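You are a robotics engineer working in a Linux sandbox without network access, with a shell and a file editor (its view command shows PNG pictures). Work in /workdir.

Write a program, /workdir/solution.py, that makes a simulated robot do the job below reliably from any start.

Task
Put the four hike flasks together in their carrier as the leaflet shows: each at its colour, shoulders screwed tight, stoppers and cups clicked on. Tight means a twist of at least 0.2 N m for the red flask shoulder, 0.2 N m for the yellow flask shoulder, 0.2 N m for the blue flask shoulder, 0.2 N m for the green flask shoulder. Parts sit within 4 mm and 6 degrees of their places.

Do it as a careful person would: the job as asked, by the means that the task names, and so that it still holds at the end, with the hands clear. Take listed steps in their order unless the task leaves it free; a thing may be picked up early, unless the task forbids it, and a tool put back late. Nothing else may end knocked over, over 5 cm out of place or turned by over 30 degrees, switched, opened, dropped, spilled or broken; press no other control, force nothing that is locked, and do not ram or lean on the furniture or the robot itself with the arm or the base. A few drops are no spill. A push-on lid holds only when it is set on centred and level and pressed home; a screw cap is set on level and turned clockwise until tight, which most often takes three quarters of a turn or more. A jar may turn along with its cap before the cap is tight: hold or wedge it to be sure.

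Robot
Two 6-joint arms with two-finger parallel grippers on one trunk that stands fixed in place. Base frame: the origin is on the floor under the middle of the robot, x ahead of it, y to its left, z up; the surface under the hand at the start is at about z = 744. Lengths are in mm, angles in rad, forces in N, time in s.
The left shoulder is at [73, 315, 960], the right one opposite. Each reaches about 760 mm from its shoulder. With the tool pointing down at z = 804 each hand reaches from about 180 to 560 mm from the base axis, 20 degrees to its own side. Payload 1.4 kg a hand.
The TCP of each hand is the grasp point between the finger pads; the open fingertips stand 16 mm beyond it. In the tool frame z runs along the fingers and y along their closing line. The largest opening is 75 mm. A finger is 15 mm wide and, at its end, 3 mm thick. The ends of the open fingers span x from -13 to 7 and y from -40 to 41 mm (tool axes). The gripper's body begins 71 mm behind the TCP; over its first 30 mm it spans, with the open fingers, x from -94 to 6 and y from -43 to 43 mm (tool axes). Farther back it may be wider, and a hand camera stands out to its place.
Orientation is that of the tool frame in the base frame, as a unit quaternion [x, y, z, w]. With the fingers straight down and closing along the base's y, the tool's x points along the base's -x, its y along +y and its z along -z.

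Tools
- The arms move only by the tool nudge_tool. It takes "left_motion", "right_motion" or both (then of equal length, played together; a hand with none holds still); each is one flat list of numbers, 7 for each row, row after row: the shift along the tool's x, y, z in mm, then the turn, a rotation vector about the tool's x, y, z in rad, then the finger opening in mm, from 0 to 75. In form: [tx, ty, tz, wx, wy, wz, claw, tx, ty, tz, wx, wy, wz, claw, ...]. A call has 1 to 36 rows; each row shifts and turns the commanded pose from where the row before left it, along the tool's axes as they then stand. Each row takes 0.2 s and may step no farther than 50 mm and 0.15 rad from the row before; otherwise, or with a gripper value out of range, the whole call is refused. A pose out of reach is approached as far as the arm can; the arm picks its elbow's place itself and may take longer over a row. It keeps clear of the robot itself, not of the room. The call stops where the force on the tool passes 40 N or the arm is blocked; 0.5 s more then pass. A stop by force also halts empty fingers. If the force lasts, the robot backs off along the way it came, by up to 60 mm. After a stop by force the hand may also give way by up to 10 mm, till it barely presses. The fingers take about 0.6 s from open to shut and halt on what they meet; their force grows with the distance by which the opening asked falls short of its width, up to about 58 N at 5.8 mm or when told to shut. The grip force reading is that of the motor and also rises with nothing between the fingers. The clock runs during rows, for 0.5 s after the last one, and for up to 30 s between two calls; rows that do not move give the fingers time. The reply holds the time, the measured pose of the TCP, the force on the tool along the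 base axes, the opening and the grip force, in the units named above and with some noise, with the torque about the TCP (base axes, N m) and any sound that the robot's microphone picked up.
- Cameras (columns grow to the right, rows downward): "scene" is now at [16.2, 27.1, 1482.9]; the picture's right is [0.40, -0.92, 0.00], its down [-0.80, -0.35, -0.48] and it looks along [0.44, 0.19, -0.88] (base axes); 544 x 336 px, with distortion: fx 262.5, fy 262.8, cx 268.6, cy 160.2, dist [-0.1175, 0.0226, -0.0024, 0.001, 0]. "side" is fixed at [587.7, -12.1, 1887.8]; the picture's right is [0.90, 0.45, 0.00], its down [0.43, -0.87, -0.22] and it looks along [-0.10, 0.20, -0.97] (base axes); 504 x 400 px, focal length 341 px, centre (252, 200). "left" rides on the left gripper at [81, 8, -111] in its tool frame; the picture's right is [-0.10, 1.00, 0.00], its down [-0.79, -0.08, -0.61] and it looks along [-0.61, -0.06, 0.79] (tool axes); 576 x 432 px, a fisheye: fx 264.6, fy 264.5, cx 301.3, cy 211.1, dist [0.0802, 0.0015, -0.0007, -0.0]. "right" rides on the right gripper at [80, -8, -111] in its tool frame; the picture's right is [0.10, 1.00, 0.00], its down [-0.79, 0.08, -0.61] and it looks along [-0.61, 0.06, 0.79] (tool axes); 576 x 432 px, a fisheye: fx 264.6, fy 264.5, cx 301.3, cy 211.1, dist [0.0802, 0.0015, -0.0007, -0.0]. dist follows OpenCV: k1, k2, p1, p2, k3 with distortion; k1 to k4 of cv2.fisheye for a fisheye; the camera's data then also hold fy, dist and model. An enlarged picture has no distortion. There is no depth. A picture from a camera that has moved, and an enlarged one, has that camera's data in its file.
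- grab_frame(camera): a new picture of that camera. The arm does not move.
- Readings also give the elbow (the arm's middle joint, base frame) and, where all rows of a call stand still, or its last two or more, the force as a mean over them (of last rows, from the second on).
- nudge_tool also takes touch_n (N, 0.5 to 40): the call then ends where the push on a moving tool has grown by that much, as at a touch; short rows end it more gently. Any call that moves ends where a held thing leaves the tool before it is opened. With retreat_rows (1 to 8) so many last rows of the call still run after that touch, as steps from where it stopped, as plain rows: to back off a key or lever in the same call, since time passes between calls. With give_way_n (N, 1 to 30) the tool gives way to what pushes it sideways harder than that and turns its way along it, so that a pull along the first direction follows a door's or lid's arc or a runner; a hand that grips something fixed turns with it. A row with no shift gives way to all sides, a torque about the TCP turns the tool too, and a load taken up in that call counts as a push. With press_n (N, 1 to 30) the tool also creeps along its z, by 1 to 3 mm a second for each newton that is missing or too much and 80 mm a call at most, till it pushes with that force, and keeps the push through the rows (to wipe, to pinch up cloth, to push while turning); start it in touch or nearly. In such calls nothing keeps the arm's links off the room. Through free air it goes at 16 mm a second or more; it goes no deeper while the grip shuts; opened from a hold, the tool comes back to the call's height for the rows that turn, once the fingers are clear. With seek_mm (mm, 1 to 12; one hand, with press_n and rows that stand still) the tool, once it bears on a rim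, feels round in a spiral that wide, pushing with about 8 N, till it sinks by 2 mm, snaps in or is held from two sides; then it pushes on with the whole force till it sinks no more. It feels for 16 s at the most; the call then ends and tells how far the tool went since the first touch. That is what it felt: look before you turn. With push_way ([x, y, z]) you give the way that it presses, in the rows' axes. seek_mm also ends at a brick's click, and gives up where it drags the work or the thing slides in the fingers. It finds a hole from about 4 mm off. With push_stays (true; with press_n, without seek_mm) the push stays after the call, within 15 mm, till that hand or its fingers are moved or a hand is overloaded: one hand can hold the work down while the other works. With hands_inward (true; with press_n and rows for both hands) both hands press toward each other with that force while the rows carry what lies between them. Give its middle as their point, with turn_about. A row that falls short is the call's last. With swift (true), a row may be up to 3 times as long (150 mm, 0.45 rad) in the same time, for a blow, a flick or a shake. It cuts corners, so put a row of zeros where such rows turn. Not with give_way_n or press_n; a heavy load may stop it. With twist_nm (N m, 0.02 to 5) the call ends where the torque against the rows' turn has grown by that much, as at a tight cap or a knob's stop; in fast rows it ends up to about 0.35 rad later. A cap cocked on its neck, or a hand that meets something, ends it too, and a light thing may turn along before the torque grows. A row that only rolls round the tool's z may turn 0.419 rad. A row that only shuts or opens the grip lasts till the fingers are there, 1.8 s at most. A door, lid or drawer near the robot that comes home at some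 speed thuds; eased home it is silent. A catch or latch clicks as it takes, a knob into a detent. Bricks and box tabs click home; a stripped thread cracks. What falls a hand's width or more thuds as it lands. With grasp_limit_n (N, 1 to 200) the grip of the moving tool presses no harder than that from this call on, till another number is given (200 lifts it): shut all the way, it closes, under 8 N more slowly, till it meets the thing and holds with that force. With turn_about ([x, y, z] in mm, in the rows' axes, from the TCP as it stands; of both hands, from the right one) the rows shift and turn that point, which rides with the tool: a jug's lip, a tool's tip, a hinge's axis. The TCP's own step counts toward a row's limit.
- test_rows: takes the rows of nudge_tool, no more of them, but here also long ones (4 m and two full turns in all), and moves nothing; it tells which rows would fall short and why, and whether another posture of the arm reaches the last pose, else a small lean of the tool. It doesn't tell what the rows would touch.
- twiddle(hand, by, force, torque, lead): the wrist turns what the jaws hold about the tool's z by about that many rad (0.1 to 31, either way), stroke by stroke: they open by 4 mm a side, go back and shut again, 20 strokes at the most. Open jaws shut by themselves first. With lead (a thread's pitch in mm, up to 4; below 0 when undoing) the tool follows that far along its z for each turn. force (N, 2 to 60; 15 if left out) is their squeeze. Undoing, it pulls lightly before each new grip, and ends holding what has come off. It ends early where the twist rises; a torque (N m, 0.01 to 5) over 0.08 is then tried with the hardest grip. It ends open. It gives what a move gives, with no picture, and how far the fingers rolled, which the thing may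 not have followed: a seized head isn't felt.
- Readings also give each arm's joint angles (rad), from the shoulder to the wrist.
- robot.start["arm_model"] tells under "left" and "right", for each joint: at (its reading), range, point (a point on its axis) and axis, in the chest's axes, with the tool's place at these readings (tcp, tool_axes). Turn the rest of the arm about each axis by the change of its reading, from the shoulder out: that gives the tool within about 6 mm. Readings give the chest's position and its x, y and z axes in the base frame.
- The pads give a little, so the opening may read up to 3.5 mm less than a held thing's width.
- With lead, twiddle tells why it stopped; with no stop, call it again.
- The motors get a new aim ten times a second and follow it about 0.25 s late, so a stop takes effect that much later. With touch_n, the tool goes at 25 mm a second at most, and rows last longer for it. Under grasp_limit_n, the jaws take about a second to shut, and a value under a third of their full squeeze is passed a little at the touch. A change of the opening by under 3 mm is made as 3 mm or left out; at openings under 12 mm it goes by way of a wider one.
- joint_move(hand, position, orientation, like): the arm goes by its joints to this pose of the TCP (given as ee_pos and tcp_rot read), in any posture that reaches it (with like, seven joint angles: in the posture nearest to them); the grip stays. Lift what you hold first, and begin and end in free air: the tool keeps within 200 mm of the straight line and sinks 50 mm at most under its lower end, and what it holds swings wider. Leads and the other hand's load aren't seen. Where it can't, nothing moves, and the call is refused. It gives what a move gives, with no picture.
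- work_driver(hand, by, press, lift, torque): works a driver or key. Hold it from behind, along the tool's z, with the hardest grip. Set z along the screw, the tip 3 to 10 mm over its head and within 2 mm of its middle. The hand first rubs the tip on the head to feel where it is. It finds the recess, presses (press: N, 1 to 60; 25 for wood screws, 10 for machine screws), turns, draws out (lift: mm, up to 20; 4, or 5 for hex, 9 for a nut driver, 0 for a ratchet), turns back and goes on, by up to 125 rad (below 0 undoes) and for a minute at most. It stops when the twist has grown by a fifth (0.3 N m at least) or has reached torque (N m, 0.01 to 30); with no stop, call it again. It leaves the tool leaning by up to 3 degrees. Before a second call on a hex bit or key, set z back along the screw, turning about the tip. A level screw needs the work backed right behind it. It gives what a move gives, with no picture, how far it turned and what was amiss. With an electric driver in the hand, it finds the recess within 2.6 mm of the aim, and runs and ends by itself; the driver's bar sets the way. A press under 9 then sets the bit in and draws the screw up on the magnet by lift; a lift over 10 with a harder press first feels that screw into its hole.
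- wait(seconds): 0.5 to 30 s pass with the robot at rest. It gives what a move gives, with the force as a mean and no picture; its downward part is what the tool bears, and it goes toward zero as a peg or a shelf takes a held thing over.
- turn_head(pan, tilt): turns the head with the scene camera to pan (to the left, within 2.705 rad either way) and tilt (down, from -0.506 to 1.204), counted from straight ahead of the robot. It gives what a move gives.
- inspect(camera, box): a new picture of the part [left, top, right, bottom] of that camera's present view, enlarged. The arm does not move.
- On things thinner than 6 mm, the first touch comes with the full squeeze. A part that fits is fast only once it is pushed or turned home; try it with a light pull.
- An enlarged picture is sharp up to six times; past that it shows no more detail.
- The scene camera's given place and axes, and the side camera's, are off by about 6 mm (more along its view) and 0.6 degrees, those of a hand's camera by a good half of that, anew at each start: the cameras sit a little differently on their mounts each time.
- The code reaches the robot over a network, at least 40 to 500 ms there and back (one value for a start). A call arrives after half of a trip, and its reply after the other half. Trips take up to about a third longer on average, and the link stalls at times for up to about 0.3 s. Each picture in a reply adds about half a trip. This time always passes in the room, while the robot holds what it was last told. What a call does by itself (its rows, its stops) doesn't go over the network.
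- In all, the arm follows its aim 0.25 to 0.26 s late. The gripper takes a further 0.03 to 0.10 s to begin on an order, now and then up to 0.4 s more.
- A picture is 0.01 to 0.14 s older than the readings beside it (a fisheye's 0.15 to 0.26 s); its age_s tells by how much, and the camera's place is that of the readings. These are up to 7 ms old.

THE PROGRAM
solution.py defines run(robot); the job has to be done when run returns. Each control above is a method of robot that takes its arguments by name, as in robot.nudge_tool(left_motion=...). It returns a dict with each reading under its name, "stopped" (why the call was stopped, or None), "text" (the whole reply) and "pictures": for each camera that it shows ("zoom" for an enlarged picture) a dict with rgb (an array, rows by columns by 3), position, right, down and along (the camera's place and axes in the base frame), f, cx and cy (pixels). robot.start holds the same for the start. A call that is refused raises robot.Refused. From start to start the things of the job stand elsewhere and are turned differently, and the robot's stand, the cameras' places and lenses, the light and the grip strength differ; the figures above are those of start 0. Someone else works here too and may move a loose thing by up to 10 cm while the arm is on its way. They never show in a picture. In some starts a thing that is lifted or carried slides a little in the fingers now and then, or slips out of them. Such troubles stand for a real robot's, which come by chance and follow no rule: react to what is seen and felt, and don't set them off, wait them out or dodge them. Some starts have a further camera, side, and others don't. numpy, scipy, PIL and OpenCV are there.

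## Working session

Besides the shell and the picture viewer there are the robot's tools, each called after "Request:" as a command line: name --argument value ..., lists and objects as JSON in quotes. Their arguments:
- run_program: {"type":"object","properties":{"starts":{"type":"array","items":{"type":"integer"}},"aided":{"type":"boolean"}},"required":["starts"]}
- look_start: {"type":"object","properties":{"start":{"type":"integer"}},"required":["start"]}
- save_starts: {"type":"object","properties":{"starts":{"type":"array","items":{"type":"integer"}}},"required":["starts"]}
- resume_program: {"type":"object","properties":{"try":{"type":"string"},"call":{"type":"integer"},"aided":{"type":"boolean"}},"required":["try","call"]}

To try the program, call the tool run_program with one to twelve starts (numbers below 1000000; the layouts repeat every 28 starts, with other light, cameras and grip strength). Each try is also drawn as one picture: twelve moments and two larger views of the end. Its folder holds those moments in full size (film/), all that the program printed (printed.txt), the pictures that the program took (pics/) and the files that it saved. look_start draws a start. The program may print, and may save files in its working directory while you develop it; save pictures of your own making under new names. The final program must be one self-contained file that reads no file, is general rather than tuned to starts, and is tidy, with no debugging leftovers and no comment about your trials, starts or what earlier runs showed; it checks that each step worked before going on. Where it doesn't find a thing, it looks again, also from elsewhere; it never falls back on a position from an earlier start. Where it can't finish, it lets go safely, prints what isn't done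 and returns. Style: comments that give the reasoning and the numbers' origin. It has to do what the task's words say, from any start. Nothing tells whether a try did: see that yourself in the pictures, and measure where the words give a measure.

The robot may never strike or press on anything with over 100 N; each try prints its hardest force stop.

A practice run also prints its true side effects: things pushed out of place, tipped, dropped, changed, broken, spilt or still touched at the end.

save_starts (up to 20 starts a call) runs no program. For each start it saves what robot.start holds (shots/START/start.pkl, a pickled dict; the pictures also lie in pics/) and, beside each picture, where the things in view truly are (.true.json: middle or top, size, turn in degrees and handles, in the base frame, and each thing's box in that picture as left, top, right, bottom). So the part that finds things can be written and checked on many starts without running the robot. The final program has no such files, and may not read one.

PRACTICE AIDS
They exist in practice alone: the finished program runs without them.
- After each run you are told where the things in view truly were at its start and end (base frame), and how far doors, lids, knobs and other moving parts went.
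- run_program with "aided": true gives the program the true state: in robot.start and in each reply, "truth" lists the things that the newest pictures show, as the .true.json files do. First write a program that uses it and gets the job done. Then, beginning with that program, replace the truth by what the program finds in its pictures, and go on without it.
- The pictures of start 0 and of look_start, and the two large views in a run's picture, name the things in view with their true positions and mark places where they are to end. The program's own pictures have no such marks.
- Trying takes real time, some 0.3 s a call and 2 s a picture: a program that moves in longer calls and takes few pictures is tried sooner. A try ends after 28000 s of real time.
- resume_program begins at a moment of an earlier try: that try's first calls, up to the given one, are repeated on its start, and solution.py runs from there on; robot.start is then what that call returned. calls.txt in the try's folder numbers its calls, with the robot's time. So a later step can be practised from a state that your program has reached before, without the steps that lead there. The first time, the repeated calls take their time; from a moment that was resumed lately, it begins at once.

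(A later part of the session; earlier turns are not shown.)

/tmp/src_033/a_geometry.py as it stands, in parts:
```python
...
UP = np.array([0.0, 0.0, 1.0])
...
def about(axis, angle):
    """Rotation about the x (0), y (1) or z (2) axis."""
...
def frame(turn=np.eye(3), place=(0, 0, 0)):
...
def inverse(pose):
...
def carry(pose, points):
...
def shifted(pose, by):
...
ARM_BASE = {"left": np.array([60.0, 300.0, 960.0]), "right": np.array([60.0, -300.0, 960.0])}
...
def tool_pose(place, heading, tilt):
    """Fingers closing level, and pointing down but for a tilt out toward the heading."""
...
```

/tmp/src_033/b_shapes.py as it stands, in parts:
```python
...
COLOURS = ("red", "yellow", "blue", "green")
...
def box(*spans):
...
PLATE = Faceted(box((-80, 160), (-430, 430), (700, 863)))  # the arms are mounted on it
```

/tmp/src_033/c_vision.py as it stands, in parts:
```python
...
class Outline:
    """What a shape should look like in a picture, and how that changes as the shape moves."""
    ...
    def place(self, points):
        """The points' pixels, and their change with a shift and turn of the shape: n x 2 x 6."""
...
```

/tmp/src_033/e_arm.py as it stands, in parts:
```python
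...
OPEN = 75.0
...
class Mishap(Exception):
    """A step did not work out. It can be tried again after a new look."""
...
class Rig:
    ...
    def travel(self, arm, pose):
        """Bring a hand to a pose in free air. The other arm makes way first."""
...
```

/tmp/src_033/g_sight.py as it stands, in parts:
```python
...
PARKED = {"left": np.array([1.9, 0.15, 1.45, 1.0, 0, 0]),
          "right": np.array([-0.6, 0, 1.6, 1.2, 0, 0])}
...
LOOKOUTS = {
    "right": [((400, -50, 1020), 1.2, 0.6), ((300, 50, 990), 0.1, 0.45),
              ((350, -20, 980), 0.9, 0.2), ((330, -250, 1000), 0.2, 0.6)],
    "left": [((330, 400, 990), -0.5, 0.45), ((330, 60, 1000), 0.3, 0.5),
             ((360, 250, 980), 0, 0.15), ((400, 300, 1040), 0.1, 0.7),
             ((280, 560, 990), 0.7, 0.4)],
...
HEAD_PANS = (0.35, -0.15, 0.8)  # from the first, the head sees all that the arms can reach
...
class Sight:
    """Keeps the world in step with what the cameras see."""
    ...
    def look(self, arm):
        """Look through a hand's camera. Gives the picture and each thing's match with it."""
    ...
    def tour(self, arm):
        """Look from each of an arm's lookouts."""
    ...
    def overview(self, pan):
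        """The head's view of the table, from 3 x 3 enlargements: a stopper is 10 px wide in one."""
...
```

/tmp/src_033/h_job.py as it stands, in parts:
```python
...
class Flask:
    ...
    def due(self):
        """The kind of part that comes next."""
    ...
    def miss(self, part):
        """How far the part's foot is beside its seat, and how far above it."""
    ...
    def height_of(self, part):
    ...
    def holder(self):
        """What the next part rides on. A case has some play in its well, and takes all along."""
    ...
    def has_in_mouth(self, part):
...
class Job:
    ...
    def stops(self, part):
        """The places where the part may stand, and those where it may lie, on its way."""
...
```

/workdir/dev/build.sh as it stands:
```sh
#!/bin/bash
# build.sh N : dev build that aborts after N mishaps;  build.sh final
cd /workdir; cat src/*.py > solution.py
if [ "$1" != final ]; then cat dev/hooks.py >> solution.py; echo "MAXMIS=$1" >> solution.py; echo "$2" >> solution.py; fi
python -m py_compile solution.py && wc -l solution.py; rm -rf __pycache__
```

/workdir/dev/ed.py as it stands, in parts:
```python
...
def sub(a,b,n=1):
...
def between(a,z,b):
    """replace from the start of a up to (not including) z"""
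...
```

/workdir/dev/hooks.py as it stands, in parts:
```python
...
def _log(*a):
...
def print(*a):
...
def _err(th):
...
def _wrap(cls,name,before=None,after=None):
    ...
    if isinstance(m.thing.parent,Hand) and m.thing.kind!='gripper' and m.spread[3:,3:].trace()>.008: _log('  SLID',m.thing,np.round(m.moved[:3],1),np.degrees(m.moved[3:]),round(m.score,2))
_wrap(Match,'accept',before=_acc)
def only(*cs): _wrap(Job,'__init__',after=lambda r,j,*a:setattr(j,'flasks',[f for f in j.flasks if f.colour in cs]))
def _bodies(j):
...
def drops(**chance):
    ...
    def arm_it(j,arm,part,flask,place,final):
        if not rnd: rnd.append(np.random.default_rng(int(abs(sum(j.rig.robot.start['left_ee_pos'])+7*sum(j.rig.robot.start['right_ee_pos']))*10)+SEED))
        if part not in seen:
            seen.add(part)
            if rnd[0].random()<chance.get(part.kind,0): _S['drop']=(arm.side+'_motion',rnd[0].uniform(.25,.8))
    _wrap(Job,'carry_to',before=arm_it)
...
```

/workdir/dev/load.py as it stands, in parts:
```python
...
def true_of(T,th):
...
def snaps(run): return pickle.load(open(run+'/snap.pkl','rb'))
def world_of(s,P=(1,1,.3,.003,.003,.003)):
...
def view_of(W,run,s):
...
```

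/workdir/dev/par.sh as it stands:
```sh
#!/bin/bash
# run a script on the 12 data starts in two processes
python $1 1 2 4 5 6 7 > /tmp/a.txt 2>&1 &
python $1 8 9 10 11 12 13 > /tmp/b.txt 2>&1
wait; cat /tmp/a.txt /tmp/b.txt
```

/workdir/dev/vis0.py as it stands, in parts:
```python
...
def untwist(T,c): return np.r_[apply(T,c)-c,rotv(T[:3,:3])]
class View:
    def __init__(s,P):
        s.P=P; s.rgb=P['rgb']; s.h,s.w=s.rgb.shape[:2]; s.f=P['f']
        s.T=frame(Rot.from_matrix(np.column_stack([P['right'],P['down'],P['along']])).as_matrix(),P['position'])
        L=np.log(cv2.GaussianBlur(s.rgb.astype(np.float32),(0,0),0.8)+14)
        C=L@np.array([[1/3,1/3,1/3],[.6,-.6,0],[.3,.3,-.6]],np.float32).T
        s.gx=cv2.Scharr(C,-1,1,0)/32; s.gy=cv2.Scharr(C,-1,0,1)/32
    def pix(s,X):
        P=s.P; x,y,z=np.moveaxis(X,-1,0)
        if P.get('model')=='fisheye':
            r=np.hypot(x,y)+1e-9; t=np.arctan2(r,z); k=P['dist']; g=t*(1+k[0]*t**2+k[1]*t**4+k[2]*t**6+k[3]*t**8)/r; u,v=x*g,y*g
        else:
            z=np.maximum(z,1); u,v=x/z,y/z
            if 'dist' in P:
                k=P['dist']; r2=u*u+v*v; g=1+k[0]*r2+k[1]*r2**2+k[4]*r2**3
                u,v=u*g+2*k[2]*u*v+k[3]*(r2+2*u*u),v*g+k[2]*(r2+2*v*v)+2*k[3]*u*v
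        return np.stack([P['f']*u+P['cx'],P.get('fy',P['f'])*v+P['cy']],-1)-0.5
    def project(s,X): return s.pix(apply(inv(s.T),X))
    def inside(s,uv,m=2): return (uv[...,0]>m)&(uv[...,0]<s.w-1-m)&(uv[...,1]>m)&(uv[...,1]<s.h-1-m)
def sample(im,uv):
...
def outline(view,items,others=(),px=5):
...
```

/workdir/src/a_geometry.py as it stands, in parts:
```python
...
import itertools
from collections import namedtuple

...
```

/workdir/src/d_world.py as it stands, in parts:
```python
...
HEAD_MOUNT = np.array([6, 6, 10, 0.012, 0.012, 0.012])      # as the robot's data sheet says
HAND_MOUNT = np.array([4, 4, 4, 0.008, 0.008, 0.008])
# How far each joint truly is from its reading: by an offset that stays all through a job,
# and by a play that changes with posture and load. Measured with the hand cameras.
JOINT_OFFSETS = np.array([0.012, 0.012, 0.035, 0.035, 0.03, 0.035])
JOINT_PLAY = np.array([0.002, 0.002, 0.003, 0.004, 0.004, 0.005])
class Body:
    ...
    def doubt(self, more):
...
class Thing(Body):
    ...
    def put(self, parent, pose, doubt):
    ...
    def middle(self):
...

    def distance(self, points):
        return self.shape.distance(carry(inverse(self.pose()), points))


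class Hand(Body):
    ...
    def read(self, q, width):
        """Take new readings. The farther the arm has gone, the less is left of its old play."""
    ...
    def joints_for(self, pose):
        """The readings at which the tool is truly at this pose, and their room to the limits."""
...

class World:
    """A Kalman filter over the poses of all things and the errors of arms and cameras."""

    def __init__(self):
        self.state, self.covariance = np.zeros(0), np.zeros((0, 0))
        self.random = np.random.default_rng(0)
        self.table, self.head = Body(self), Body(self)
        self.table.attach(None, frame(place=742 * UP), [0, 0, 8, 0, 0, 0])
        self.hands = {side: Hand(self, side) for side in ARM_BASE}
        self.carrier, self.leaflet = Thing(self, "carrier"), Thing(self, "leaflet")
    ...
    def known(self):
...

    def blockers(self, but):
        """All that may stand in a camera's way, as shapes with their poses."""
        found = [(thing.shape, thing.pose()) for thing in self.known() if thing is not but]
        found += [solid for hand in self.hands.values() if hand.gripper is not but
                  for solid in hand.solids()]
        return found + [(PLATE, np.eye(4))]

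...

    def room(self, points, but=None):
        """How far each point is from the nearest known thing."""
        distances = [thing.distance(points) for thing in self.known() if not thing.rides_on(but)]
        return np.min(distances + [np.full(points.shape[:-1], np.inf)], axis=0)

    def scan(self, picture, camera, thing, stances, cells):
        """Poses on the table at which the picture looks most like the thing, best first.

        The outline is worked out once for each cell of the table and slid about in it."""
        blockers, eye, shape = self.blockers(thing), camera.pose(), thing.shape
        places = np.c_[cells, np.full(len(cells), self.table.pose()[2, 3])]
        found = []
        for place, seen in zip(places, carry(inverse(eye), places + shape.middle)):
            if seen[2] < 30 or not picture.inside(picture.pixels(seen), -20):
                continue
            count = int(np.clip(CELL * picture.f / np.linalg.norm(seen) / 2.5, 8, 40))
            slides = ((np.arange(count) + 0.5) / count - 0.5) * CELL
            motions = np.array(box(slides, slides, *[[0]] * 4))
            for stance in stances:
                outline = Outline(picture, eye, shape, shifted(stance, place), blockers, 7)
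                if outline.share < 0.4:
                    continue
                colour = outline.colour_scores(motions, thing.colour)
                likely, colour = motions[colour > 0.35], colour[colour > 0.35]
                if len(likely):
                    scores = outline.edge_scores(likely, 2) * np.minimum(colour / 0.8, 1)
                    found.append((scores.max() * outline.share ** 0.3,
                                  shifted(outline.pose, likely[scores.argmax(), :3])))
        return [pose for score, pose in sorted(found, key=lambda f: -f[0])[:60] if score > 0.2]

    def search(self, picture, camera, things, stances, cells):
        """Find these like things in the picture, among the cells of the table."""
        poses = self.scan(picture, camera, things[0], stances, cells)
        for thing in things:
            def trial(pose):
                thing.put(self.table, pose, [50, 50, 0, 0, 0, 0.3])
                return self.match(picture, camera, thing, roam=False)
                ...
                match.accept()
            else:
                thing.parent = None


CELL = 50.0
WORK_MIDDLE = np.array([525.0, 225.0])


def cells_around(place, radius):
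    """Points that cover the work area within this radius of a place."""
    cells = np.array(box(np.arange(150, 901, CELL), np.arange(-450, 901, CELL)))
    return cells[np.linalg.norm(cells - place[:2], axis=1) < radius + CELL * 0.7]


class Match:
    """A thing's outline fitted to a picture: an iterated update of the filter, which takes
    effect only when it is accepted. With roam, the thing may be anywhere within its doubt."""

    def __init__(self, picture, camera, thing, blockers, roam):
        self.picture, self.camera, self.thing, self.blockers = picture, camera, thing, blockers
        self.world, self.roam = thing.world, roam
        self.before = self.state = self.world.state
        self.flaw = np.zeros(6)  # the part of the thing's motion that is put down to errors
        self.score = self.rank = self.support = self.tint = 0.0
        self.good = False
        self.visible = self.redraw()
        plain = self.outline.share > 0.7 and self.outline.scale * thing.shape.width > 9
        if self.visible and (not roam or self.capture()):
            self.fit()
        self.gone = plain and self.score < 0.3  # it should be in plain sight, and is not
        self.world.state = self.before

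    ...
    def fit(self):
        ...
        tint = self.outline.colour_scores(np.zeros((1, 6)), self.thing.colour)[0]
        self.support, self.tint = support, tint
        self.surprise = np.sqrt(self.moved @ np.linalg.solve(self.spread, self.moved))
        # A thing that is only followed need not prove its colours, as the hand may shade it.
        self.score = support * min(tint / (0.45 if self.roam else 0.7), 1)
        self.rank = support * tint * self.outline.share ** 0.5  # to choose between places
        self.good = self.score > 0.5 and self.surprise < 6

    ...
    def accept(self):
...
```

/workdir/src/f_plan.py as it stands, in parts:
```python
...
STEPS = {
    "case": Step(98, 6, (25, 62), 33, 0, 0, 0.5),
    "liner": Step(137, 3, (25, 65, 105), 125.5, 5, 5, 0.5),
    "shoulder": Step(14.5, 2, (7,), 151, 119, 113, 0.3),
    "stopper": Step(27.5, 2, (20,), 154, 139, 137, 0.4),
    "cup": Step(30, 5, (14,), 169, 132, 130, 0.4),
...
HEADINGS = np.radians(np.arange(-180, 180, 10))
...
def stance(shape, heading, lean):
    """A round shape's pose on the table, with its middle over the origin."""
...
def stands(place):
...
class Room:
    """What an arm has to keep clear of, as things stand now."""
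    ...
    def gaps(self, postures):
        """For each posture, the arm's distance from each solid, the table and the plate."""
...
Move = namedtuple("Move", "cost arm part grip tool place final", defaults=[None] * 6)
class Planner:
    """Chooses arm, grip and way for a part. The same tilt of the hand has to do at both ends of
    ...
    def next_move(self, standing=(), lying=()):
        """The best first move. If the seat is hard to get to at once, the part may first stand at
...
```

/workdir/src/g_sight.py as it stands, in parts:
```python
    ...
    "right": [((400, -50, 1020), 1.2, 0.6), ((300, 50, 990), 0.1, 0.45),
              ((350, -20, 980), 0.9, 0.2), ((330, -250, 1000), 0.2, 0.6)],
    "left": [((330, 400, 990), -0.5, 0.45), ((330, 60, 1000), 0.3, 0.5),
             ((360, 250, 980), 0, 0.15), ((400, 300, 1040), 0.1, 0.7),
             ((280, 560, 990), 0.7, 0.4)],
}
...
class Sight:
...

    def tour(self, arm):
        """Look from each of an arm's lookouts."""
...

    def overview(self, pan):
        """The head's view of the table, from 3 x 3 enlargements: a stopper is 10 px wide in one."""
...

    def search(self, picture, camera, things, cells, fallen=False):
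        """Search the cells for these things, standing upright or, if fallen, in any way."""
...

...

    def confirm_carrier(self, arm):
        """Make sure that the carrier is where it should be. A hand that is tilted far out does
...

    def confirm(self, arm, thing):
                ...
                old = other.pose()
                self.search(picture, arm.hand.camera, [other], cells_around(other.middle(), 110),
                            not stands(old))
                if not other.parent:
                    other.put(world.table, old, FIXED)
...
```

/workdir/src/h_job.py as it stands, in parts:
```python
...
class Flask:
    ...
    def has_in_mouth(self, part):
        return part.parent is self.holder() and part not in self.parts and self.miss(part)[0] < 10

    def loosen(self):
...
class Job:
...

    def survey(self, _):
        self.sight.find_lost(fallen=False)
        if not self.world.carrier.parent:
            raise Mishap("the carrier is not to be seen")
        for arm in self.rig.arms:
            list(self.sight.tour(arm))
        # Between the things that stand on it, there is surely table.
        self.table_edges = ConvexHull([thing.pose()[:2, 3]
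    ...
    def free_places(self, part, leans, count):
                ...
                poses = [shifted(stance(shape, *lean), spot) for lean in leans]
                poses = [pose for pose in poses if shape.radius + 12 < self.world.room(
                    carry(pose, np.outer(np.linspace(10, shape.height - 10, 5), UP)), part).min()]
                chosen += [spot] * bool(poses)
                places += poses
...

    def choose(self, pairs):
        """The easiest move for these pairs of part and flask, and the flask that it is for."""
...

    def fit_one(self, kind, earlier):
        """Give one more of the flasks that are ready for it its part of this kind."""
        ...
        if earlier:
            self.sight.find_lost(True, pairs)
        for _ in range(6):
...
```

```bash
cd /workdir && python - <<'E'
exec(open('dev/ed.py').read())
sub("        self.support, self.tint = support, tint\n","")
sub("self.score = self.rank = self.support = self.tint = 0.0","self.score = self.rank = self.evidence = 0.0")
sub('''        self.score = support * min(tint / (0.45 if self.roam else 0.7), 1)
        self.rank = support * tint * self.outline.share ** 0.5  # to choose between places
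''','''        self.score = support * min(tint / 0.7 + 0.35 * self.roam, 1)
        self.rank = support * tint * self.outline.share ** 0.5  # to choose between places
        self.evidence = (support * min(tint / 0.7, 1) - 0.5) * self.outline.share
''')
between('''    def blockers(self, but):''','''    def room(self''','''    def blockers(self, camera, but):
        """All that may stand in the camera's way, as shapes with their poses."""
        found = [(thing.shape, thing.pose()) for thing in self.known() if thing is not but]
        for hand in [camera] if isinstance(camera, View) else self.hands.values():
            found += hand.solids() if but.kind != "gripper" else []
        return found + [(PLATE, np.eye(4))]

    def match(self, picture, camera, thing, roam=True):
        return Match(picture, camera, thing, self.blockers(camera, thing), roam)

''')
sub("blockers, eye, shape = self.blockers(thing), camera.pose(), thing.shape","blockers, eye, shape = self.blockers(camera, thing), camera.pose(), thing.shape")
sub('''class World:
''','''class View:
    """A picture that is kept, as a camera that stays where it was, with the hands as they were."""

    def __init__(self, picture, camera):
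        self.picture, self.eye = picture, camera.pose()
        self.hands = [solid for hand in camera.world.hands.values() for solid in hand.solids()]

    def pose(self):
        return self.eye

    def columns(self, pivot):
        return 0

    def solids(self):
        return self.hands


class World:
''')
sub('''            else:
                thing.parent = None


CELL''','''            else:
                thing.parent = None

    def fit_freely(self, part, pose, views):
        """Fit the part to one view after the other, starting near the pose, which may lean any
        way. Gives the evidence for it but for the best view's, as one view alone may deceive."""
        part.put(self.table, pose, FALLEN)
        evidence = []
        for view in views:
            part.doubt(BETWEEN_VIEWS)
            match = self.match(view.picture, view, part)
            evidence.append(match.evidence)
            if match.good:
                match.accept()
        return sum(evidence) - max(evidence)

    def search_freely(self, part, poses, views):
        """Give the part the one of these poses that the views bear out best, if any."""
        state, covariance, best = self.state, self.covariance, None
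        for pose in poses:
            self.state, self.covariance = state.copy(), covariance.copy()
            evidence = self.fit_freely(part, pose, views)
            if evidence > (best[0] if best else 0.15):
                best = evidence, part.pose()
        self.state, self.covariance, part.parent = state, covariance, None
        if best:
            part.put(self.table, best[1], 2 * BETWEEN_VIEWS)


CELL''')
sub('''HAND_MOUNT = np.array([4, 4, 4, 0.008, 0.008, 0.008])
''','''HAND_MOUNT = np.array([4, 4, 4, 0.008, 0.008, 0.008])
FALLEN = np.array([15, 15, 15, 0.2, 0.2, 0.15])             # a part may lean on other things
BETWEEN_VIEWS = np.array([1.5, 1.5, 1.5, 0.01, 0.01, 0.01])  # how far two views of it disagree
''')
between('''    def tour(self, arm):''','''    def overview(''','''    def tour(self):
        """Look from all lookouts, and forget the parts that these views speak against."""
        views, evidence = [], Counter()
        for arm in self.rig.arms:
            for lookout in LOOKOUTS[arm.side]:
                self.rig.travel(arm, tool_pose(*lookout))
                picture, matches = self.look(arm)
                fingers = self.world.match(picture, arm.hand.camera, arm.hand.gripper)
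                if fingers.good and arm.opening == OPEN:
                    fingers.accept()
                if arm.hand.camera in self.calibrated:
                    views.append(View(picture, arm.hand.camera))
                    evidence.update({thing: match.evidence for thing, match in matches.items()})
        for part in self.world.parts:
            if part.parent is self.world.table and evidence[part] < -0.2:
                part.parent = None
        return views

''')
between('''    def search(self, picture, camera, things, cells, fallen=False):''','''    def confirm_carrier''','''    def search(self, picture, camera, things, cells):
        """Search the cells for these things, standing upright. The carrier may be turned any
        way, and the leaflet faces the robot."""
        turns = {"carrier": np.arange(0, 2 * np.pi, 0.06), "leaflet": np.arange(-0.5, 0.5, 0.025)}
        for name, like in itertools.groupby(things, key=str):
            stances = [frame(about(2, turn)) for turn in turns.get(name, [0])]
            self.world.search(picture, camera, list(like), stances, cells)

    def lost(self):
        """The parts whose place is not known, the tall ones first, as they may hide others."""
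        return sorted([part for part in self.world.parts if not part.parent],
                      key=lambda part: -part.shape.height)

    def search_standing(self, picture):
        world = self.world
        # The search takes long for a thing that may be turned, so begin in the likeliest area.
        for cells in (cells_around(WORK_MIDDLE, 200), ALL_CELLS):
            if not world.carrier.parent:
                self.search(picture, world.head, [world.carrier], cells)
        if world.carrier.parent:
            if not world.leaflet.parent:
                behind = world.carrier.middle() + (200, 0, 0)
                self.search(picture, world.head, [world.leaflet], cells_around(behind, 150))
            self.search(picture, world.head, self.lost(), ALL_CELLS)

    def search_fallen(self, view, views):
        """Search one view for the lost parts, in any pose on the table or on the carrier."""
        world = self.world
        for part in self.lost():
            poses = []
            for height, cells, count in ((0, ALL_CELLS, 7),
                                         (30, cells_around(world.carrier.middle(), 180), 11)):
                stances = [shifted(stance(part.shape, *lean), height * UP) for lean in
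                           [(0, 0), (0, np.pi), *box(HEADINGS[::2], [np.pi / 2])]]
                for pose in world.scan(view.picture, view, part, stances, cells):
                    if len(poses) < count and not any(
                            np.allclose(pose[:3, 2:] * (40, 1), other[:3, 2:] * (40, 1), atol=20)
                            for other in poses):
                        poses.append(pose)
            world.search_freely(part, poses, sorted(views, key=lambda other: other is not view))

    def find_lost(self, seats):
        """Look for all things whose place is not known, from ever more views. The function
        seats gives a part's poses in the flasks that it may have fallen into."""
        world, views = self.world, []
        for pan in HEAD_PANS:
            picture = self.overview(pan)
            if world.carrier.parent and not self.lost():
                return
            self.search_standing(picture)
            if world.carrier.parent:
                fresh = [View(picture, world.head)] + ([] if views else self.tour())
                views += fresh
                for part in self.lost():
                    world.search_freely(part, seats(part), views)
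                for view in fresh:
                    self.search_fallen(view, views)
                if not self.lost():
                    return

''')
sub('''                self.search(picture, arm.hand.camera, [other], cells_around(other.middle(), 110),
                            not stands(old))
''','''                self.search(picture, arm.hand.camera, [other], cells_around(other.middle(), 110))
''')
between('''def cells_around''','''class Match''','''def cells_around(place, radius):
    """The cells that cover the work area within this radius of a place."""
    return ALL_CELLS[np.linalg.norm(ALL_CELLS - place[:2], axis=1) < radius + CELL * 0.7]


''')
sub('''WORK_MIDDLE = np''','''ALL_CELLS = np.array(box(np.arange(150, 901, CELL), np.arange(-450, 901, CELL)))
WORK_MIDDLE = np''')
sub("from collections import namedtuple","from collections import Counter, namedtuple")
sub('''        self.sight.find_lost(fallen=False)
        if not self.world.carrier.parent:
            raise Mishap("the carrier is not to be seen")
        for arm in self.rig.arms:
            list(self.sight.tour(arm))
''','''        self.sight.find_lost(self.seats)
        if not self.world.carrier.parent:
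            raise Mishap("the carrier is not to be seen")
''')
sub("self.sight.find_lost(True, pairs)","self.sight.find_lost(self.seats)")
sub('''    def survey(self, _):''','''    def seats(self, part):
        """Where the part would rest in each flask that is ready for one of its kind."""
        return [flask.place(STEPS[part.kind].rest) for flask in self.flasks
                if flask.due() == part.kind and not any(map(flask.has_in_mouth, self.world.parts))]

    def survey(self, _):''')
sub('''        return part.parent is self.holder() and part not in self.parts and self.miss(part)[0] < 10
''','''        """Whether the part is set in or on, but not yet done."""
        return (bool(part.parent) and part.kind == self.due() and stands(part.pose())
                and self.miss(part)[0] < 10 and self.height_of(part) < STEPS[part.kind].rest + 8)
''')
E
cat > dev/s2.py <<'E'
exec(open('dev/load.py').read())
# multi-view search on recorded views: the overview + the hand views taken while the part lay still
CASES={1:[(0,73,'blue case'),(0,127,'red case')],2:[(2,102,'green case'),(3,100,'green case')],4:[(3,382,'green case'),(3,428,'green case')],5:[(4,151,'blue case'),(5,98,'yellow case')],
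8:[(8,149,'blue case'),(9,285,'liner'),(9,318,'liner')],9:[(10,181,'green case'),(10,181,'stopper'),(10,238,'blue case')],10:[(12,218,'liner'),(12,246,'liner')]}
_ff=World.fit_freely
def ff(W,p,pose,views):
    e=_ff(W,p,pose,views); t=true_of(T,p); OUT.append('%.2f:%.0f/%.0f'%(e,np.linalg.norm(t['centre']-p.middle()),np.degrees(np.arccos(np.clip(p.pose()[2,2],-1,1)))-t['tilt'])); return e
World.fit_freely=ff
for k in map(int,sys.argv[1:]):
  for st,n,name in CASES.get(k,[]):
    run='runs/035_start%d'%st; S=snaps(run); s=next(s for s in S if s['n']==n); W=world_of(s); T=s['truth']
    later=[x for x in S if x['n']>n and x['side'] and not any(p=='Hand' for _,p in x['things'])]; ch=[]
    for x in later:
        if len(ch)<6 and x['n']<n+90 and all(np.linalg.norm(x['cam'][:3,3]-y['cam'][:3,3])>50 for y in ch): ch.append(x)
    views=[View(*view_of(W,run,x)) for x in [s]+ch]; v=views[0]
    like=[p for p in W.parts if str(p)==name]; lost=[p for p in like if not p.parent or not stands(p.pose()) or not W.match(v.picture,v,p).good] or like[:1]
    for p in lost: p.parent=None
    sight=Sight.__new__(Sight); sight.world=W; sight.lost=lambda:lost; OUT=[]; t0=time.time()
    sight.search_fallen(v,views)
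    print(st,n,name,len(views),'views %.0fs'%(time.time()-t0),[np.linalg.norm(true_of(T,p)['centre']-p.middle()).round() if p.parent else None for p in lost],'\n    ',*OUT,flush=True)
E
time dev/par.sh dev/s2.py
```

```text
0 73 blue case 7 views 23s [None] 
     0.00:6/-1 0.00:4/-1 0.00:3/-1 -0.14:269/0 0.00:624/0 -0.20:705/90 0.00:426/62
0 127 red case 7 views 24s [None] 
     0.09:4/-1 0.14:9/4 0.11:5/-3 0.04:13/8 0.00:480/0 -0.08:46/90 -0.11:612/71 0.11:9/7 0.11:15/1 0.10:8/1 -0.21:75/90
2 102 green case 7 views 26s [np.float64(2.0)] 
     0.00:5/-32 0.19:4/-5 -0.21:170/35 0.12:3/-41 -0.26:430/9 0.26:2/-1 -0.28:12/43 -0.01:6/-32 0.23:5/-5 -0.31:12/56 -0.10:19/-26
3 100 green case 7 views 26s [np.float64(3.0)] 
     0.85:3/-0 -0.21:40/32 0.09:18/30 -0.07:25/23 1.15:3/-0 0.15:14/19 -0.59:295/60 1.14:3/-0 0.69:5/-1 0.61:5/-1 1.17:3/-0
3 382 green case 5 views 25s [None] 
     -0.26:5/1 -0.26:5/2 0.00:200/91 -0.32:27/-13 -0.16:2/-2 -0.27:2/-1 -0.19:96/70 -0.30:5/1 -0.25:2/-1 -0.26:5/1 -0.25:2/-1
3 428 green case 1 views 23s [None] 
     0.00:3/1 0.00:15/11 0.00:228/90 0.00:14/0 0.00:43/90 0.00:381/90 0.00:11/9 0.00:53/4 0.00:26/9 0.00:37/0 0.00:27/9
4 151 blue case 2 views 25s [np.float64(6.0)] 
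     -0.29:38/70 0.25:6/2 -0.02:88/72 -0.07:96/72 -0.23:41/72 -0.04:78/72 0.00:99/72 0.25:5/2 0.21:7/151 0.21:8/151 -0.26:18/73
5 98 yellow case 4 views 25s [None] 
     -0.12:857/90 -0.10:488/26 -0.35:500/25 -0.02:551/6 -0.20:564/2 -0.28:525/-28 -0.03:438/0 -0.58:602/20 -0.06:498/23 0.12:503/21 -0.86:611/1
8 149 blue case 4 views 24s [None] 
     -0.46:1451/66 0.00:966/49 -0.51:1435/-78 0.00:970/50 0.00:1765/90 0.00:966/44 0.00:1611/0
9 285 liner 5 views 51s [np.float64(7.0), None] 
     0.25:7/-41 0.00:134/90 0.00:146/80 0.50:7/2 0.00:107/90 -0.41:13/0 -0.55:28/171 0.25:11/-35 0.15:6/-1 -0.18:19/-13 0.32:7/-35 0.00:134/90 -0.11:107/90 0.00:107/90 -0.11:7/3 -0.53:32/178 -0.03:136/90 0.00:12/2 0.02:8/-2 -0.10:14/5 -0.17:162/90 -0.33:117/100
9 318 liner 4 views 75s [np.float64(5.0), None, None] 
     -0.00:210/90 0.28:9/-36 0.12:204/98 0.42:6/2 -0.23:460/17 0.00:199/0 -0.25:30/32 0.33:7/-35 0.44:5/1 0.31:7/-35 -0.09:167/90 -0.01:210/89 0.00:205/92 -0.05:486/-20 0.00:206/-16 -0.01:30/30 -0.01:9/5 0.00:30/-25 -0.01:9/0 0.00:9/-27 0.00:189/70 -0.21:104/90 -0.00:210/90 0.00:212/90 -0.29:460/17 0.00:199/0 0.12:9/19 0.00:6/2 -0.03:25/-27 0.01:7/-0 0.02:23/-15 0.00:167/90 -0.21:132/85
10 181 green case 7 views 25s [np.float64(9.0)] 
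     0.26:7/-1 -0.13:151/72 0.13:8/2 0.13:8/2 0.10:15/21 -0.28:151/-72 0.27:7/-1 0.14:10/2 0.27:9/-1 -0.24:77/67 -0.13:60/31
10 181 stopper 7 views 24s [None] 
     0.01:7/1 0.01:251/-84 -0.02:33/-86 -0.08:3/-1 0.09:43/-67 -0.17:465/0 -0.91:674/93 -0.01:51/-87 -0.26:8/1 0.06:256/-85 0.00:46/6
10 238 blue case 3 views 24s [np.float64(4.0)] 
     0.33:4/4 0.17:5/-4 -0.12:232/68 0.32:5/4 -0.33:248/-67 -0.08:13/-17 0.33:4/4 0.33:4/4 0.18:6/-4 0.18:6/-4 0.32:4/4
12 218 liner 6 views 27s [np.float64(6.0)] 
     -0.85:863/171 0.30:5/3 -0.80:883/15 -0.93:889/176 0.00:172/180 0.31:4/0 -0.40:3/2 0.34:6/5 -0.47:228/78 0.05:213/83 0.19:140/104
12 246 liner 5 views 53s [np.float64(4.0), np.float64(5.0)] 
     0.04:4/1 -0.91:866/171 -0.80:849/177 0.14:5/2 -0.70:886/175 -0.68:875/8 0.00:172/180 0.40:4/1 -0.15:210/91 -0.22:214/102 -0.48:166/154 0.22:5/3 -1.01:870/176 -0.95:852/169 0.01:8/3 -0.97:885/168 -0.64:876/8 0.00:172/180 0.22:5/3 -0.01:199/98 -0.12:220/106 -0.66:170/169
real	5m9.970s
user	8m26.113s
sys	0m0.933s
```

```bash
cd /workdir && python - <<'E'
exec(open('dev/ed.py').read())
between('''    def fit_freely(self''','''CELL = 50''','''    def fit_freely(self, part, pose, views):
        """Fit the part to one view after the other, starting near the pose, from which it may
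        lean any way. Gives how much the views speak for it."""
        part.put(self.table, pose, FALLEN)
        evidence = 0
        for view in views:
            part.doubt(BETWEEN_VIEWS)
            match = self.match(view.picture, view, part)
            evidence += match.evidence
            if match.good:
                match.accept()
        return evidence

    def search_freely(self, part, poses, views, nested=False):
        """Give the part the one of these poses that the views bear out best. It takes one clear
        view or two fair ones, and unless it is nested in a flask, room among the other parts."""
        state, covariance, most, best = self.state, self.covariance, 0.27, None
        for pose in poses:
            self.state, self.covariance = state.copy(), covariance.copy()
            evidence = self.fit_freely(part, pose, views)
            if evidence > most and (nested or all(
                    other.distance(part.spine(part.pose())).min() > part.shape.radius / 2
                    for other in self.parts if other.parent and other is not part)):
                most, best = evidence, part.pose()
        self.state, self.covariance, part.parent = state, covariance, None
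        if best is not None:
            self.fit_freely(part, best, views)


''')
sub('''    def distance(self, points):
        return self.shape.distance(carry(inverse(self.pose()), points))
''','''    def spine(self, pose):
        """Points along a part's axis, were it at this pose."""
        return carry(pose, np.outer(np.linspace(10, self.shape.height - 10, 5), UP))

    def distance(self, points):
        return self.shape.distance(carry(inverse(self.pose()), points))
''')
sub('''                poses = [pose for pose in poses if shape.radius + 12 < self.world.room(
                    carry(pose, np.outer(np.linspace(10, shape.height - 10, 5), UP)), part).min()]
''','''                poses = [pose for pose in poses
                         if self.world.room(part.spine(pose), part).min() > shape.radius + 12]
''')
E
cat > dev/c1.py <<'E'
exec(open('dev/load.py').read())
# coverage of the lookouts for a lying liner, with cases in the carrier
run='runs/035_start9'; S=snaps(run); s=next(s for s in S if s['n']==285); W=world_of(s)
ex={x['side']:x for x in S if x['side']}
for p in W.parts:
    if p.kind=='liner' and p.parent is W.table: p.parent=None
th=next(p for p in W.parts if p.kind=='liner' and not p.parent); views=[]
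exec(sys.argv[1] if len(sys.argv)>1 else '')
for side in LOOKOUTS:
    pic,cam=view_of(W,run,ex[side]); h=W.hands[side]
    for o in W.hands.values(): o.q=PARKED[o.side]; o.width=75
    for l in LOOKOUTS[side]:
        h.q,room=h.joints_for(tool_pose(*l)); views.append(View(pic,cam)); print(side,l,h.q,round(room,2),Room(h,75).gaps([h.q]).min().round())
print('carrier',W.carrier.middle())
for x in range(800,150,-50):
    o=''
    for y in range(800,-400,-50):
        pose=shifted(stance(th.shape,1,np.pi/2),[x,y,s['table']]); n=0
        for v in views:
            ol=Outline(v.picture,v.pose(),th.shape,pose,W.blockers(v,th),7); n+=ol.share>.6 and ol.scale>.45
        o+=' %d'%n
    print(x,o)
E
python dev/c1.py
```

```text
right ((400, -50, 1020), 1.2, 0.6) [ 0.55  0.21  1.46  0.92 -0.38 -0.56] 0.37 167.0
right ((300, 50, 990), 0.1, 0.45) [1.05 0.39 1.28 1.14 0.33 0.89] 0.31 116.0
right ((350, -20, 980), 0.9, 0.2) [ 0.78  0.45  1.23  1.22 -0.05 -0.12] 0.29 132.0
right ((330, -250, 1000), 0.2, 0.6) [ 0.16 -0.43  2.12  0.8  -0.05 -0.04] 0.59 135.0
left ((330, 400, 990), -0.5, 0.45) [ 0.4  -0.07  1.84  1.13  0.34  0.92] 0.41 125.0
left ((330, 60, 1000), 0.3, 0.5) [-0.82  0.26  1.44  1.26 -0.45 -0.99] 0.28 132.0
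left ((360, 250, 980), 0, 0.15) [-0.18  0.2   1.57  1.27 -0.03 -0.1 ] 0.26 168.0
left ((400, 300, 1040), 0.1, 0.7) [-0.06 -0.14  1.82  0.82 -0.1  -0.05] 0.47 177.0
left ((280, 560, 990), 0.7, 0.4) [0.83 0.07 1.71 1.02 0.05 0.19] 0.44 122.0
carrier [556.3  281.86 764.57]
800  0 0 0 0 0 0 0 0 0 0 0 0 0 0 0 0 1 1 1 0 0 0 0 0
750  0 0 0 0 0 0 0 0 0 0 0 0 0 0 1 1 2 2 2 2 1 1 0 0
700  0 0 0 1 1 1 1 1 0 0 0 0 0 1 2 2 3 3 3 2 2 2 1 1
650  0 0 1 2 2 4 3 0 0 0 0 0 0 1 3 4 5 5 5 4 3 2 1 1
600  0 1 2 3 4 4 4 0 0 0 0 0 0 0 3 4 6 7 5 4 4 4 1 1
550  1 1 3 4 4 4 4 2 0 0 0 0 0 0 4 7 7 6 6 4 4 4 3 1
500  1 1 2 4 4 4 4 3 5 2 6 1 3 6 7 7 7 6 6 6 4 3 3 3
450  1 1 2 3 4 3 3 5 5 5 7 6 6 7 7 7 6 0 5 5 4 3 3 3
400  1 1 1 1 2 2 4 5 5 5 4 6 6 7 7 7 6 0 3 4 4 3 2 2
350  1 1 1 1 2 2 4 3 4 4 5 5 4 7 7 6 5 5 3 2 4 1 1 0
300  1 1 1 1 1 2 1 3 2 4 5 6 5 6 6 6 4 3 1 1 1 0 0 0
250  1 1 1 1 0 0 0 0 2 3 4 4 3 3 4 4 4 1 1 1 0 0 0 0
200  1 1 1 1 0 0 0 0 0 1 2 2 3 3 3 3 1 0 0 0 0 0 0 0
```

```bash
cd /workdir && python dev/c1.py "LOOKOUTS={'left':[((520,480,980),-0.7,0.5)],'right':[((520,-110,980),0.9,0.5)]}"; python dev/c1.py "LOOKOUTS={'left':[((620,250,1040),-0.1,0.9)]}"
```

```text
left ((520, 480, 980), -0.7, 0.5) [0.42 0.99 0.35 1.63 0.44 1.14] -0.09 98.0
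right ((520, -110, 980), 0.9, 0.5) [ 0.34  0.59  1.05  1.01 -0.28 -0.51] 0.23 180.0
carrier [556.3  281.86 764.57]
800  0 0 1 1 1 1 1 1 0 0 0 0 0 0 0 0 1 1 1 1 1 1 1 0
750  0 0 1 1 1 1 1 1 1 1 1 0 1 1 1 1 1 1 1 1 1 1 0 0
700  0 0 0 1 1 1 1 1 1 1 1 0 2 1 1 1 1 1 1 1 1 1 0 0
650  0 0 0 0 1 1 1 1 1 0 0 0 1 1 1 1 1 1 1 1 1 0 0 0
600  0 0 0 0 0 1 1 1 0 0 0 0 0 0 1 1 1 1 1 1 0 0 0 0
550  0 0 0 0 0 0 1 1 0 0 0 0 0 0 1 1 1 1 1 0 0 0 0 0
500  0 0 0 0 0 0 0 1 1 0 1 0 1 1 1 2 1 1 0 0 0 0 0 0
450  0 0 0 0 0 0 0 0 1 1 2 2 2 2 2 2 1 0 0 0 0 0 0 0
400  0 0 0 0 0 0 0 0 0 1 2 2 2 2 2 2 1 0 0 0 0 0 0 0
350  0 0 0 0 0 0 0 0 0 0 1 2 1 2 2 2 1 0 0 0 0 0 0 0
300  0 0 0 0 0 0 0 0 0 0 0 2 2 2 2 1 1 0 0 0 0 0 0 0
250  0 0 0 0 0 0 0 0 0 0 0 1 2 2 1 0 0 0 0 0 0 0 0 0
200  0 0 0 0 0 0 0 0 0 0 0 0 0 0 0 0 0 0 0 0 0 0 0 0
left ((620, 250, 1040), -0.1, 0.9) [-0.1   0.59  1.03  0.68 -0.01  0.07] 0.21 132.0
carrier [556.3  281.86 764.57]
800  0 0 0 0 1 1 0 0 0 0 0 0 0 0 0 0 0 1 1 0 0 0 0 0
750  0 0 0 0 0 0 0 0 0 0 0 0 0 0 0 1 1 1 1 1 0 0 0 0
700  0 0 0 0 0 0 0 0 0 0 0 0 0 0 0 0 1 1 1 1 0 0 0 0
650  0 0 0 0 0 0 0 0 0 0 0 0 0 0 0 0 0 0 1 0 0 0 0 0
600  0 0 0 0 0 0 0 0 0 0 0 0 0 0 0 0 0 0 0 0 0 0 0 0
550  0 0 0 0 0 0 0 0 0 0 0 0 0 0 0 0 0 0 0 0 0 0 0 0
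500  0 0 0 0 0 0 0 0 0 0 0 0 0 0 0 0 0 0 0 0 0 0 0 0
450  0 0 0 0 0 0 0 0 0 0 0 0 0 0 0 0 0 0 0 0 0 0 0 0
400  0 0 0 0 0 0 0 0 0 0 0 0 0 0 0 0 0 0 0 0 0 0 0 0
350  0 0 0 0 0 0 0 0 0 0 0 0 0 0 0 0 0 0 0 0 0 0 0 0
300  0 0 0 0 0 0 0 0 0 0 0 0 0 0 0 0 0 0 0 0 0 0 0 0
250  0 0 0 0 0 0 0 0 0 0 0 0 0 0 0 0 0 0 0 0 0 0 0 0
200  0 0 0 0 0 0 0 0 0 0 0 0 0 0 0 0 0 0 0 0 0 0 0 0
```

```bash
cd /workdir && python - <<'E'
exec(open('dev/ed.py').read())
sub('''              ((350, -20, 980), 0.9, 0.2), ((330, -250, 1000), 0.2, 0.6)],''','''              ((350, -20, 980), 0.9, 0.2), ((520, -110, 980), 0.9, 0.5),
              ((330, -250, 1000), 0.2, 0.6)],''')
sub('''             ((280, 560, 990), 0.7, 0.4)],''','''             ((490, 500, 975), -0.4, 0.5), ((280, 560, 990), 0.7, 0.4)],''')
between('''    def choose(self, pairs):''','''    def fit_one''','''    def easiest(self, pairs):
        """The easiest move for these pairs of part and flask, and the flask that it is for."""
        best = Move(np.inf), None
        for detours, good_enough in ((False, 9), (True, 12)):
            for part, flask in pairs:
                move = Planner(self.rig.arms, part, flask).next_move(
                    *self.stops(part) if detours else ())
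                best = min(best, (move, flask), key=lambda choice: choice[0].cost)
                if detours and best[0].cost < good_enough:
                    break
            if best[0].cost < good_enough:
                break
        return best

    def choose(self, pairs):
        """What is begun comes first, then what has fallen, as that may be in the way."""
        begun = [(part, flask) for part, flask in pairs if flask.has_in_mouth(part)]
        # Like parts go to the far wells first, so that the arm need not reach over neighbours.
        farthest = max((flask for _, flask in pairs),
                       key=lambda flask: np.linalg.norm(flask.place(0)[:3, 3] - ARM_BASE["left"]))
        pairs = [(part, flask) for part, flask in pairs
                 if part.parent and (part.colour in COLOURS or flask is farthest)]
        fallen = [(part, flask) for part, flask in pairs if not stands(part.pose())]
        for group in (begun, fallen, [pair for pair in pairs if pair not in fallen]):
            move, flask = self.easiest(group)
            if move.cost < np.inf:
                return move, flask
        raise Mishap("none of the parts that are due can be found and reached")

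''')
sub("world.search_freely(part, seats(part), views)","world.search_freely(part, seats(part), views, nested=True)")
s=open('dev/hooks.py').read().replace("uniform(.25,.8)","uniform(.15,.6)")
s=s.replace("_wrap(Match,'accept',before=_acc)","""_wrap(Match,'accept',before=_acc)
_wrap(World,'search_freely',after=lambda r,w,p,poses,v,**k:(p.parent or not k) and _log('  FREE',len(poses),k,_err(p) if p.parent else '%s not found'%p))""")
open('dev/hooks.py','w').write(s)
E
python dev/c1.py | grep -E "^(left|right)"; dev/build.sh 12 "only('yellow'); drops(case=.5,liner=.5,shoulder=.7,stopper=.8,cup=1)"
```

```text
right ((400, -50, 1020), 1.2, 0.6) [ 0.55  0.21  1.46  0.92 -0.38 -0.56] 0.37 167.0
right ((300, 50, 990), 0.1, 0.45) [1.05 0.39 1.28 1.14 0.33 0.89] 0.31 116.0
right ((350, -20, 980), 0.9, 0.2) [ 0.78  0.45  1.23  1.22 -0.05 -0.12] 0.29 132.0
right ((520, -110, 980), 0.9, 0.5) [ 0.34  0.59  1.05  1.01 -0.28 -0.51] 0.23 180.0
right ((330, -250, 1000), 0.2, 0.6) [ 0.16 -0.43  2.12  0.8  -0.05 -0.04] 0.59 135.0
left ((330, 400, 990), -0.5, 0.45) [ 0.4  -0.07  1.84  1.13  0.34  0.92] 0.41 125.0
left ((330, 60, 1000), 0.3, 0.5) [-0.82  0.26  1.44  1.26 -0.45 -0.99] 0.28 132.0
left ((360, 250, 980), 0, 0.15) [-0.18  0.2   1.57  1.27 -0.03 -0.1 ] 0.26 168.0
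left ((400, 300, 1040), 0.1, 0.7) [-0.06 -0.14  1.82  0.82 -0.1  -0.05] 0.47 177.0
left ((490, 500, 975), -0.4, 0.5) [0.47 0.67 0.95 1.24 0.37 0.88] 0.19 109.0
left ((280, 560, 990), 0.7, 0.4) [0.83 0.07 1.71 1.02 0.05 0.19] 0.44 122.0
2086 solution.py
```

Request:
run_program --starts '[3,7]' --aided true

```text
start 3: the program ran to its end; ended at 1679 s after 775 calls; force stops 0; side effects: none; picture: runs/036_start3/film.png
truly, at the start (base frame, mm): flask carrier middle [477.0, 232.0, 760.0], turned -96.0 degrees; red flask case middle [462.0, 704.0, 802.0], turned -84.0 degrees; flask liner middle [596.0, 123.0, 813.0], turned -50.0 degrees; yellow flask case middle [606.0, 231.0, 802.0], turned -140.0 degrees; flask liner middle [517.0, -139.0, 813.0], turned -43.0 degrees; blue flask case middle [449.0, 574.0, 802.0], turned 100.0 degrees; flask liner middle [445.0, -41.0, 813.0], turned 139.0 degrees; green flask case middle [511.0, 452.0, 802.0], turned -122.0 degrees; flask liner middle [468.0, -243.0, 813.0], turned -54.0 degrees; red flask shoulder middle [354.0, 490.0, 760.0], turned -99.0 degrees; flask stopper middle [389.0, 333.0, 755.0], turned -89.0 degrees; red flask cup middle [295.0, -231.0, 763.0], turned 0.0 degrees; yellow flask shoulder middle [315.0, 302.0, 760.0], turned -166.0 degrees; flask stopper middle [307.0, 223.0, 755.0], turned -75.0 degrees; yellow flask cup middle [358.0, -88.0, 763.0], turned -93.0 degrees; blue flask shoulder middle [352.0, 588.0, 760.0], turned 4.0 degrees
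truly, at the end (base frame, mm): flask carrier middle [477.0, 232.0, 760.0], turned -96.0 degrees; red flask case middle [462.0, 704.0, 802.0], turned -84.0 degrees; flask liner middle [596.0, 123.0, 813.0], turned -50.0 degrees; yellow flask case middle [491.0, 270.0, 809.0], turned 112.0 degrees; flask liner middle [517.0, -139.0, 813.0], turned -43.0 degrees; blue flask case middle [449.0, 574.0, 802.0], turned 100.0 degrees; flask liner middle [325.0, 156.0, 813.0], turned 44.0 degrees; green flask case middle [511.0, 452.0, 802.0], turned -122.0 degrees; flask liner middle [469.0, -243.0, 813.0], turned -54.0 degrees; red flask shoulder middle [354.0, 490.0, 760.0], turned -99.0 degrees; flask stopper middle [389.0, 333.0, 755.0], turned -89.0 degrees; red flask cup middle [295.0, -231.0, 763.0], turned 0.0 degrees; yellow flask shoulder middle [315.0, 302.0, 760.0], turned -166.0 degrees; flask stopper middle [280.0, 230.0, 755.0], turned 123.0 degrees; yellow flask cup middle [358.0, -88.0, 763.0], turned -93.0 degrees; blue flask shoulder middle [352.0, 588.0, 760.0], turned 4.0 degrees
[1] mishaps 8 real 1836

start 7: the program ran to its end; ended at 1177 s after 496 calls; force stops 0; side effects: none; picture: runs/036_start7/film.png
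truly, at the start (base frame, mm): flask carrier middle [493.0, 217.0, 755.0], turned -73.0 degrees; red flask case middle [485.0, 675.0, 797.0], turned -114.0 degrees; flask liner middle [521.0, -142.0, 808.0], turned -121.0 degrees; yellow flask case middle [636.0, 503.0, 797.0], turned -18.0 degrees; flask liner middle [516.0, -8.0, 808.0], turned 175.0 degrees; blue flask case middle [231.0, 630.0, 797.0], turned 52.0 degrees; flask liner middle [612.0, -124.0, 808.0], turned 137.0 degrees; green flask case middle [337.0, 476.0, 797.0], turned -37.0 degrees; flask liner middle [422.0, -253.0, 808.0], turned -71.0 degrees; red flask shoulder middle [226.0, 446.0, 755.0], turned -164.0 degrees; flask stopper middle [321.0, 270.0, 750.0], turned -93.0 degrees; red flask cup middle [425.0, -171.0, 758.0], turned 1.0 degrees; yellow flask shoulder middle [336.0, 360.0, 755.0], turned 175.0 degrees; flask stopper middle [346.0, 197.0, 750.0], turned -102.0 degrees; yellow flask cup middle [233.0, 7.0, 758.0], turned -146.0 degrees; blue flask shoulder middle [189.0, 532.0, 755.0], turned -77.0 degrees
truly, at the end (base frame, mm): flask carrier middle [493.0, 217.0, 755.0], turned -73.0 degrees; red flask case middle [485.0, 675.0, 797.0], turned -114.0 degrees; flask liner middle [505.0, -25.0, 758.0], turned 50.0 degrees; yellow flask case middle [491.0, 257.0, 804.0], turned 165.0 degrees; flask liner middle [491.0, 257.0, 820.0], turned 149.0 degrees; blue flask case middle [231.0, 630.0, 797.0], turned 52.0 degrees; flask liner middle [612.0, -124.0, 808.0], turned 137.0 degrees; green flask case middle [337.0, 476.0, 797.0], turned -37.0 degrees; flask liner middle [422.0, -253.0, 808.0], turned -71.0 degrees; red flask shoulder middle [226.0, 446.0, 755.0],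 turned -164.0 degrees; flask stopper middle [321.0, 270.0, 750.0], turned -93.0 degrees; red flask cup middle [425.0, -171.0, 758.0], turned 1.0 degrees; yellow flask shoulder middle [491.0, 257.0, 875.0], turned 32.0 degrees; flask stopper middle [346.0, 197.0, 750.0], turned -102.0 degrees; yellow flask cup middle [491.0, 257.0, 896.0], turned -65.0 degrees; blue flask shoulder middle [189.0, 532.0, 755.0], turned -77.0 degrees
[5] mishaps 4 real 1081
```

```bash
cd /workdir && cat > dev/drp.sh <<'E'
#!/bin/bash
for d in /workdir/runs/$1_start${2:-*}; do echo "== ${d##*start} $(tail -n1 $d/printed.txt)"; grep -E "Mishap|FORCED| MOVE [a-z]|FREE|SLID" $d/log.txt | grep -v "dropped it" | sed 's/Mishap: //; s/; the commanded.*//; s/TRUE rel well//; s/ real [0-9]*//; s/none of the parts.*/NONE/; s/\/[0-9]* / /; s/FORCED //; s/\.[0-9]\([] ]\)/\1/g; s/  */ /g; s/tilt [0-9]* cost/c/' | cut -c1-100 | awk '{k=$0; sub(/^[^ ]* /,"",k); if(k==p){c++}else{if(c)print "   x" c; c=0; print}; p=k} END{if(c)print "   x" c}'; done
E
chmod +x dev/drp.sh; dev/drp.sh 036
```

```text
== 3 [1] mishaps 8 real 1836
49 MOVE yellow case -> yellow left c 0.8
60 DROP yellow case [533 254 884]
111 FREE 11 {} yellow case est[623. 330. 770.] err[ 3 -4 1] tilt 93.6/90
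111 MOVE yellow case -> [ 348 -180 770] left c 17.4
142 MOVE yellow case -> [ 425. -130. 742] right c 13.5
168 MOVE yellow case -> yellow left c 1.5
202 MOVE liner -> yellow left c 0.9
214 DROP liner [467 159. 968]
266 FREE 11 {} liner est[317. 158. 756.] err[-0 -2 -6] tilt 89.3/90
266 FREE 11 {} stopper est[392. 108. 751.] tilt 30.4
266 MOVE liner -> [ 440. -100. 742] left c 11.9
291 MOVE liner -> yellow left c 1.0
335 SLID liner [-6 1 0] [1 6 0] 0.7
342 the liner does not go into the yellow flask.
374 MOVE liner -> yellow left c 0.9
428 the liner does not go into the yellow flask.
453 MOVE liner -> yellow left c 0.7
507 the liner does not go into the yellow flask.
533 MOVE liner -> yellow left c 0.7
585 the liner does not go into the yellow flask.
612 MOVE liner -> yellow left c 0.7
668 the liner does not go into the yellow flask.
696 MOVE liner -> yellow left c 0.7
747 the liner does not go into the yellow flask.
== 7 [5] mishaps 4 real 1081
49 MOVE yellow case -> yellow left c 1.5
73 MOVE liner -> yellow left c 1.0
85 DROP liner [519 35 903]
137 FREE 11 {} liner est[713. -6. 761.] err[100 117 -47. ] tilt 107.8/0
137 MOVE liner -> [388 83. 758] left c 20.3
140 the liner is no longer where it was.
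155 MOVE liner -> yellow left c 2.7
169 DROP liner [471 -83 951]
221 FREE 11 {} liner est[414. 7. 760.] err[3 2 2] tilt 92.2/90
221 MOVE liner -> [410. 95. 735] left c 6.9
244 MOVE liner -> yellow left c 0.7
270 MOVE yellow shoulder -> yellow left c 3.0
353 MOVE stopper -> yellow left c 0.9
393 MOVE yellow cup -> yellow left c 5.4
405 DROP yellow cup [311 35 828. ]
457 MOVE yellow cup -> yellow left c 0.9
```

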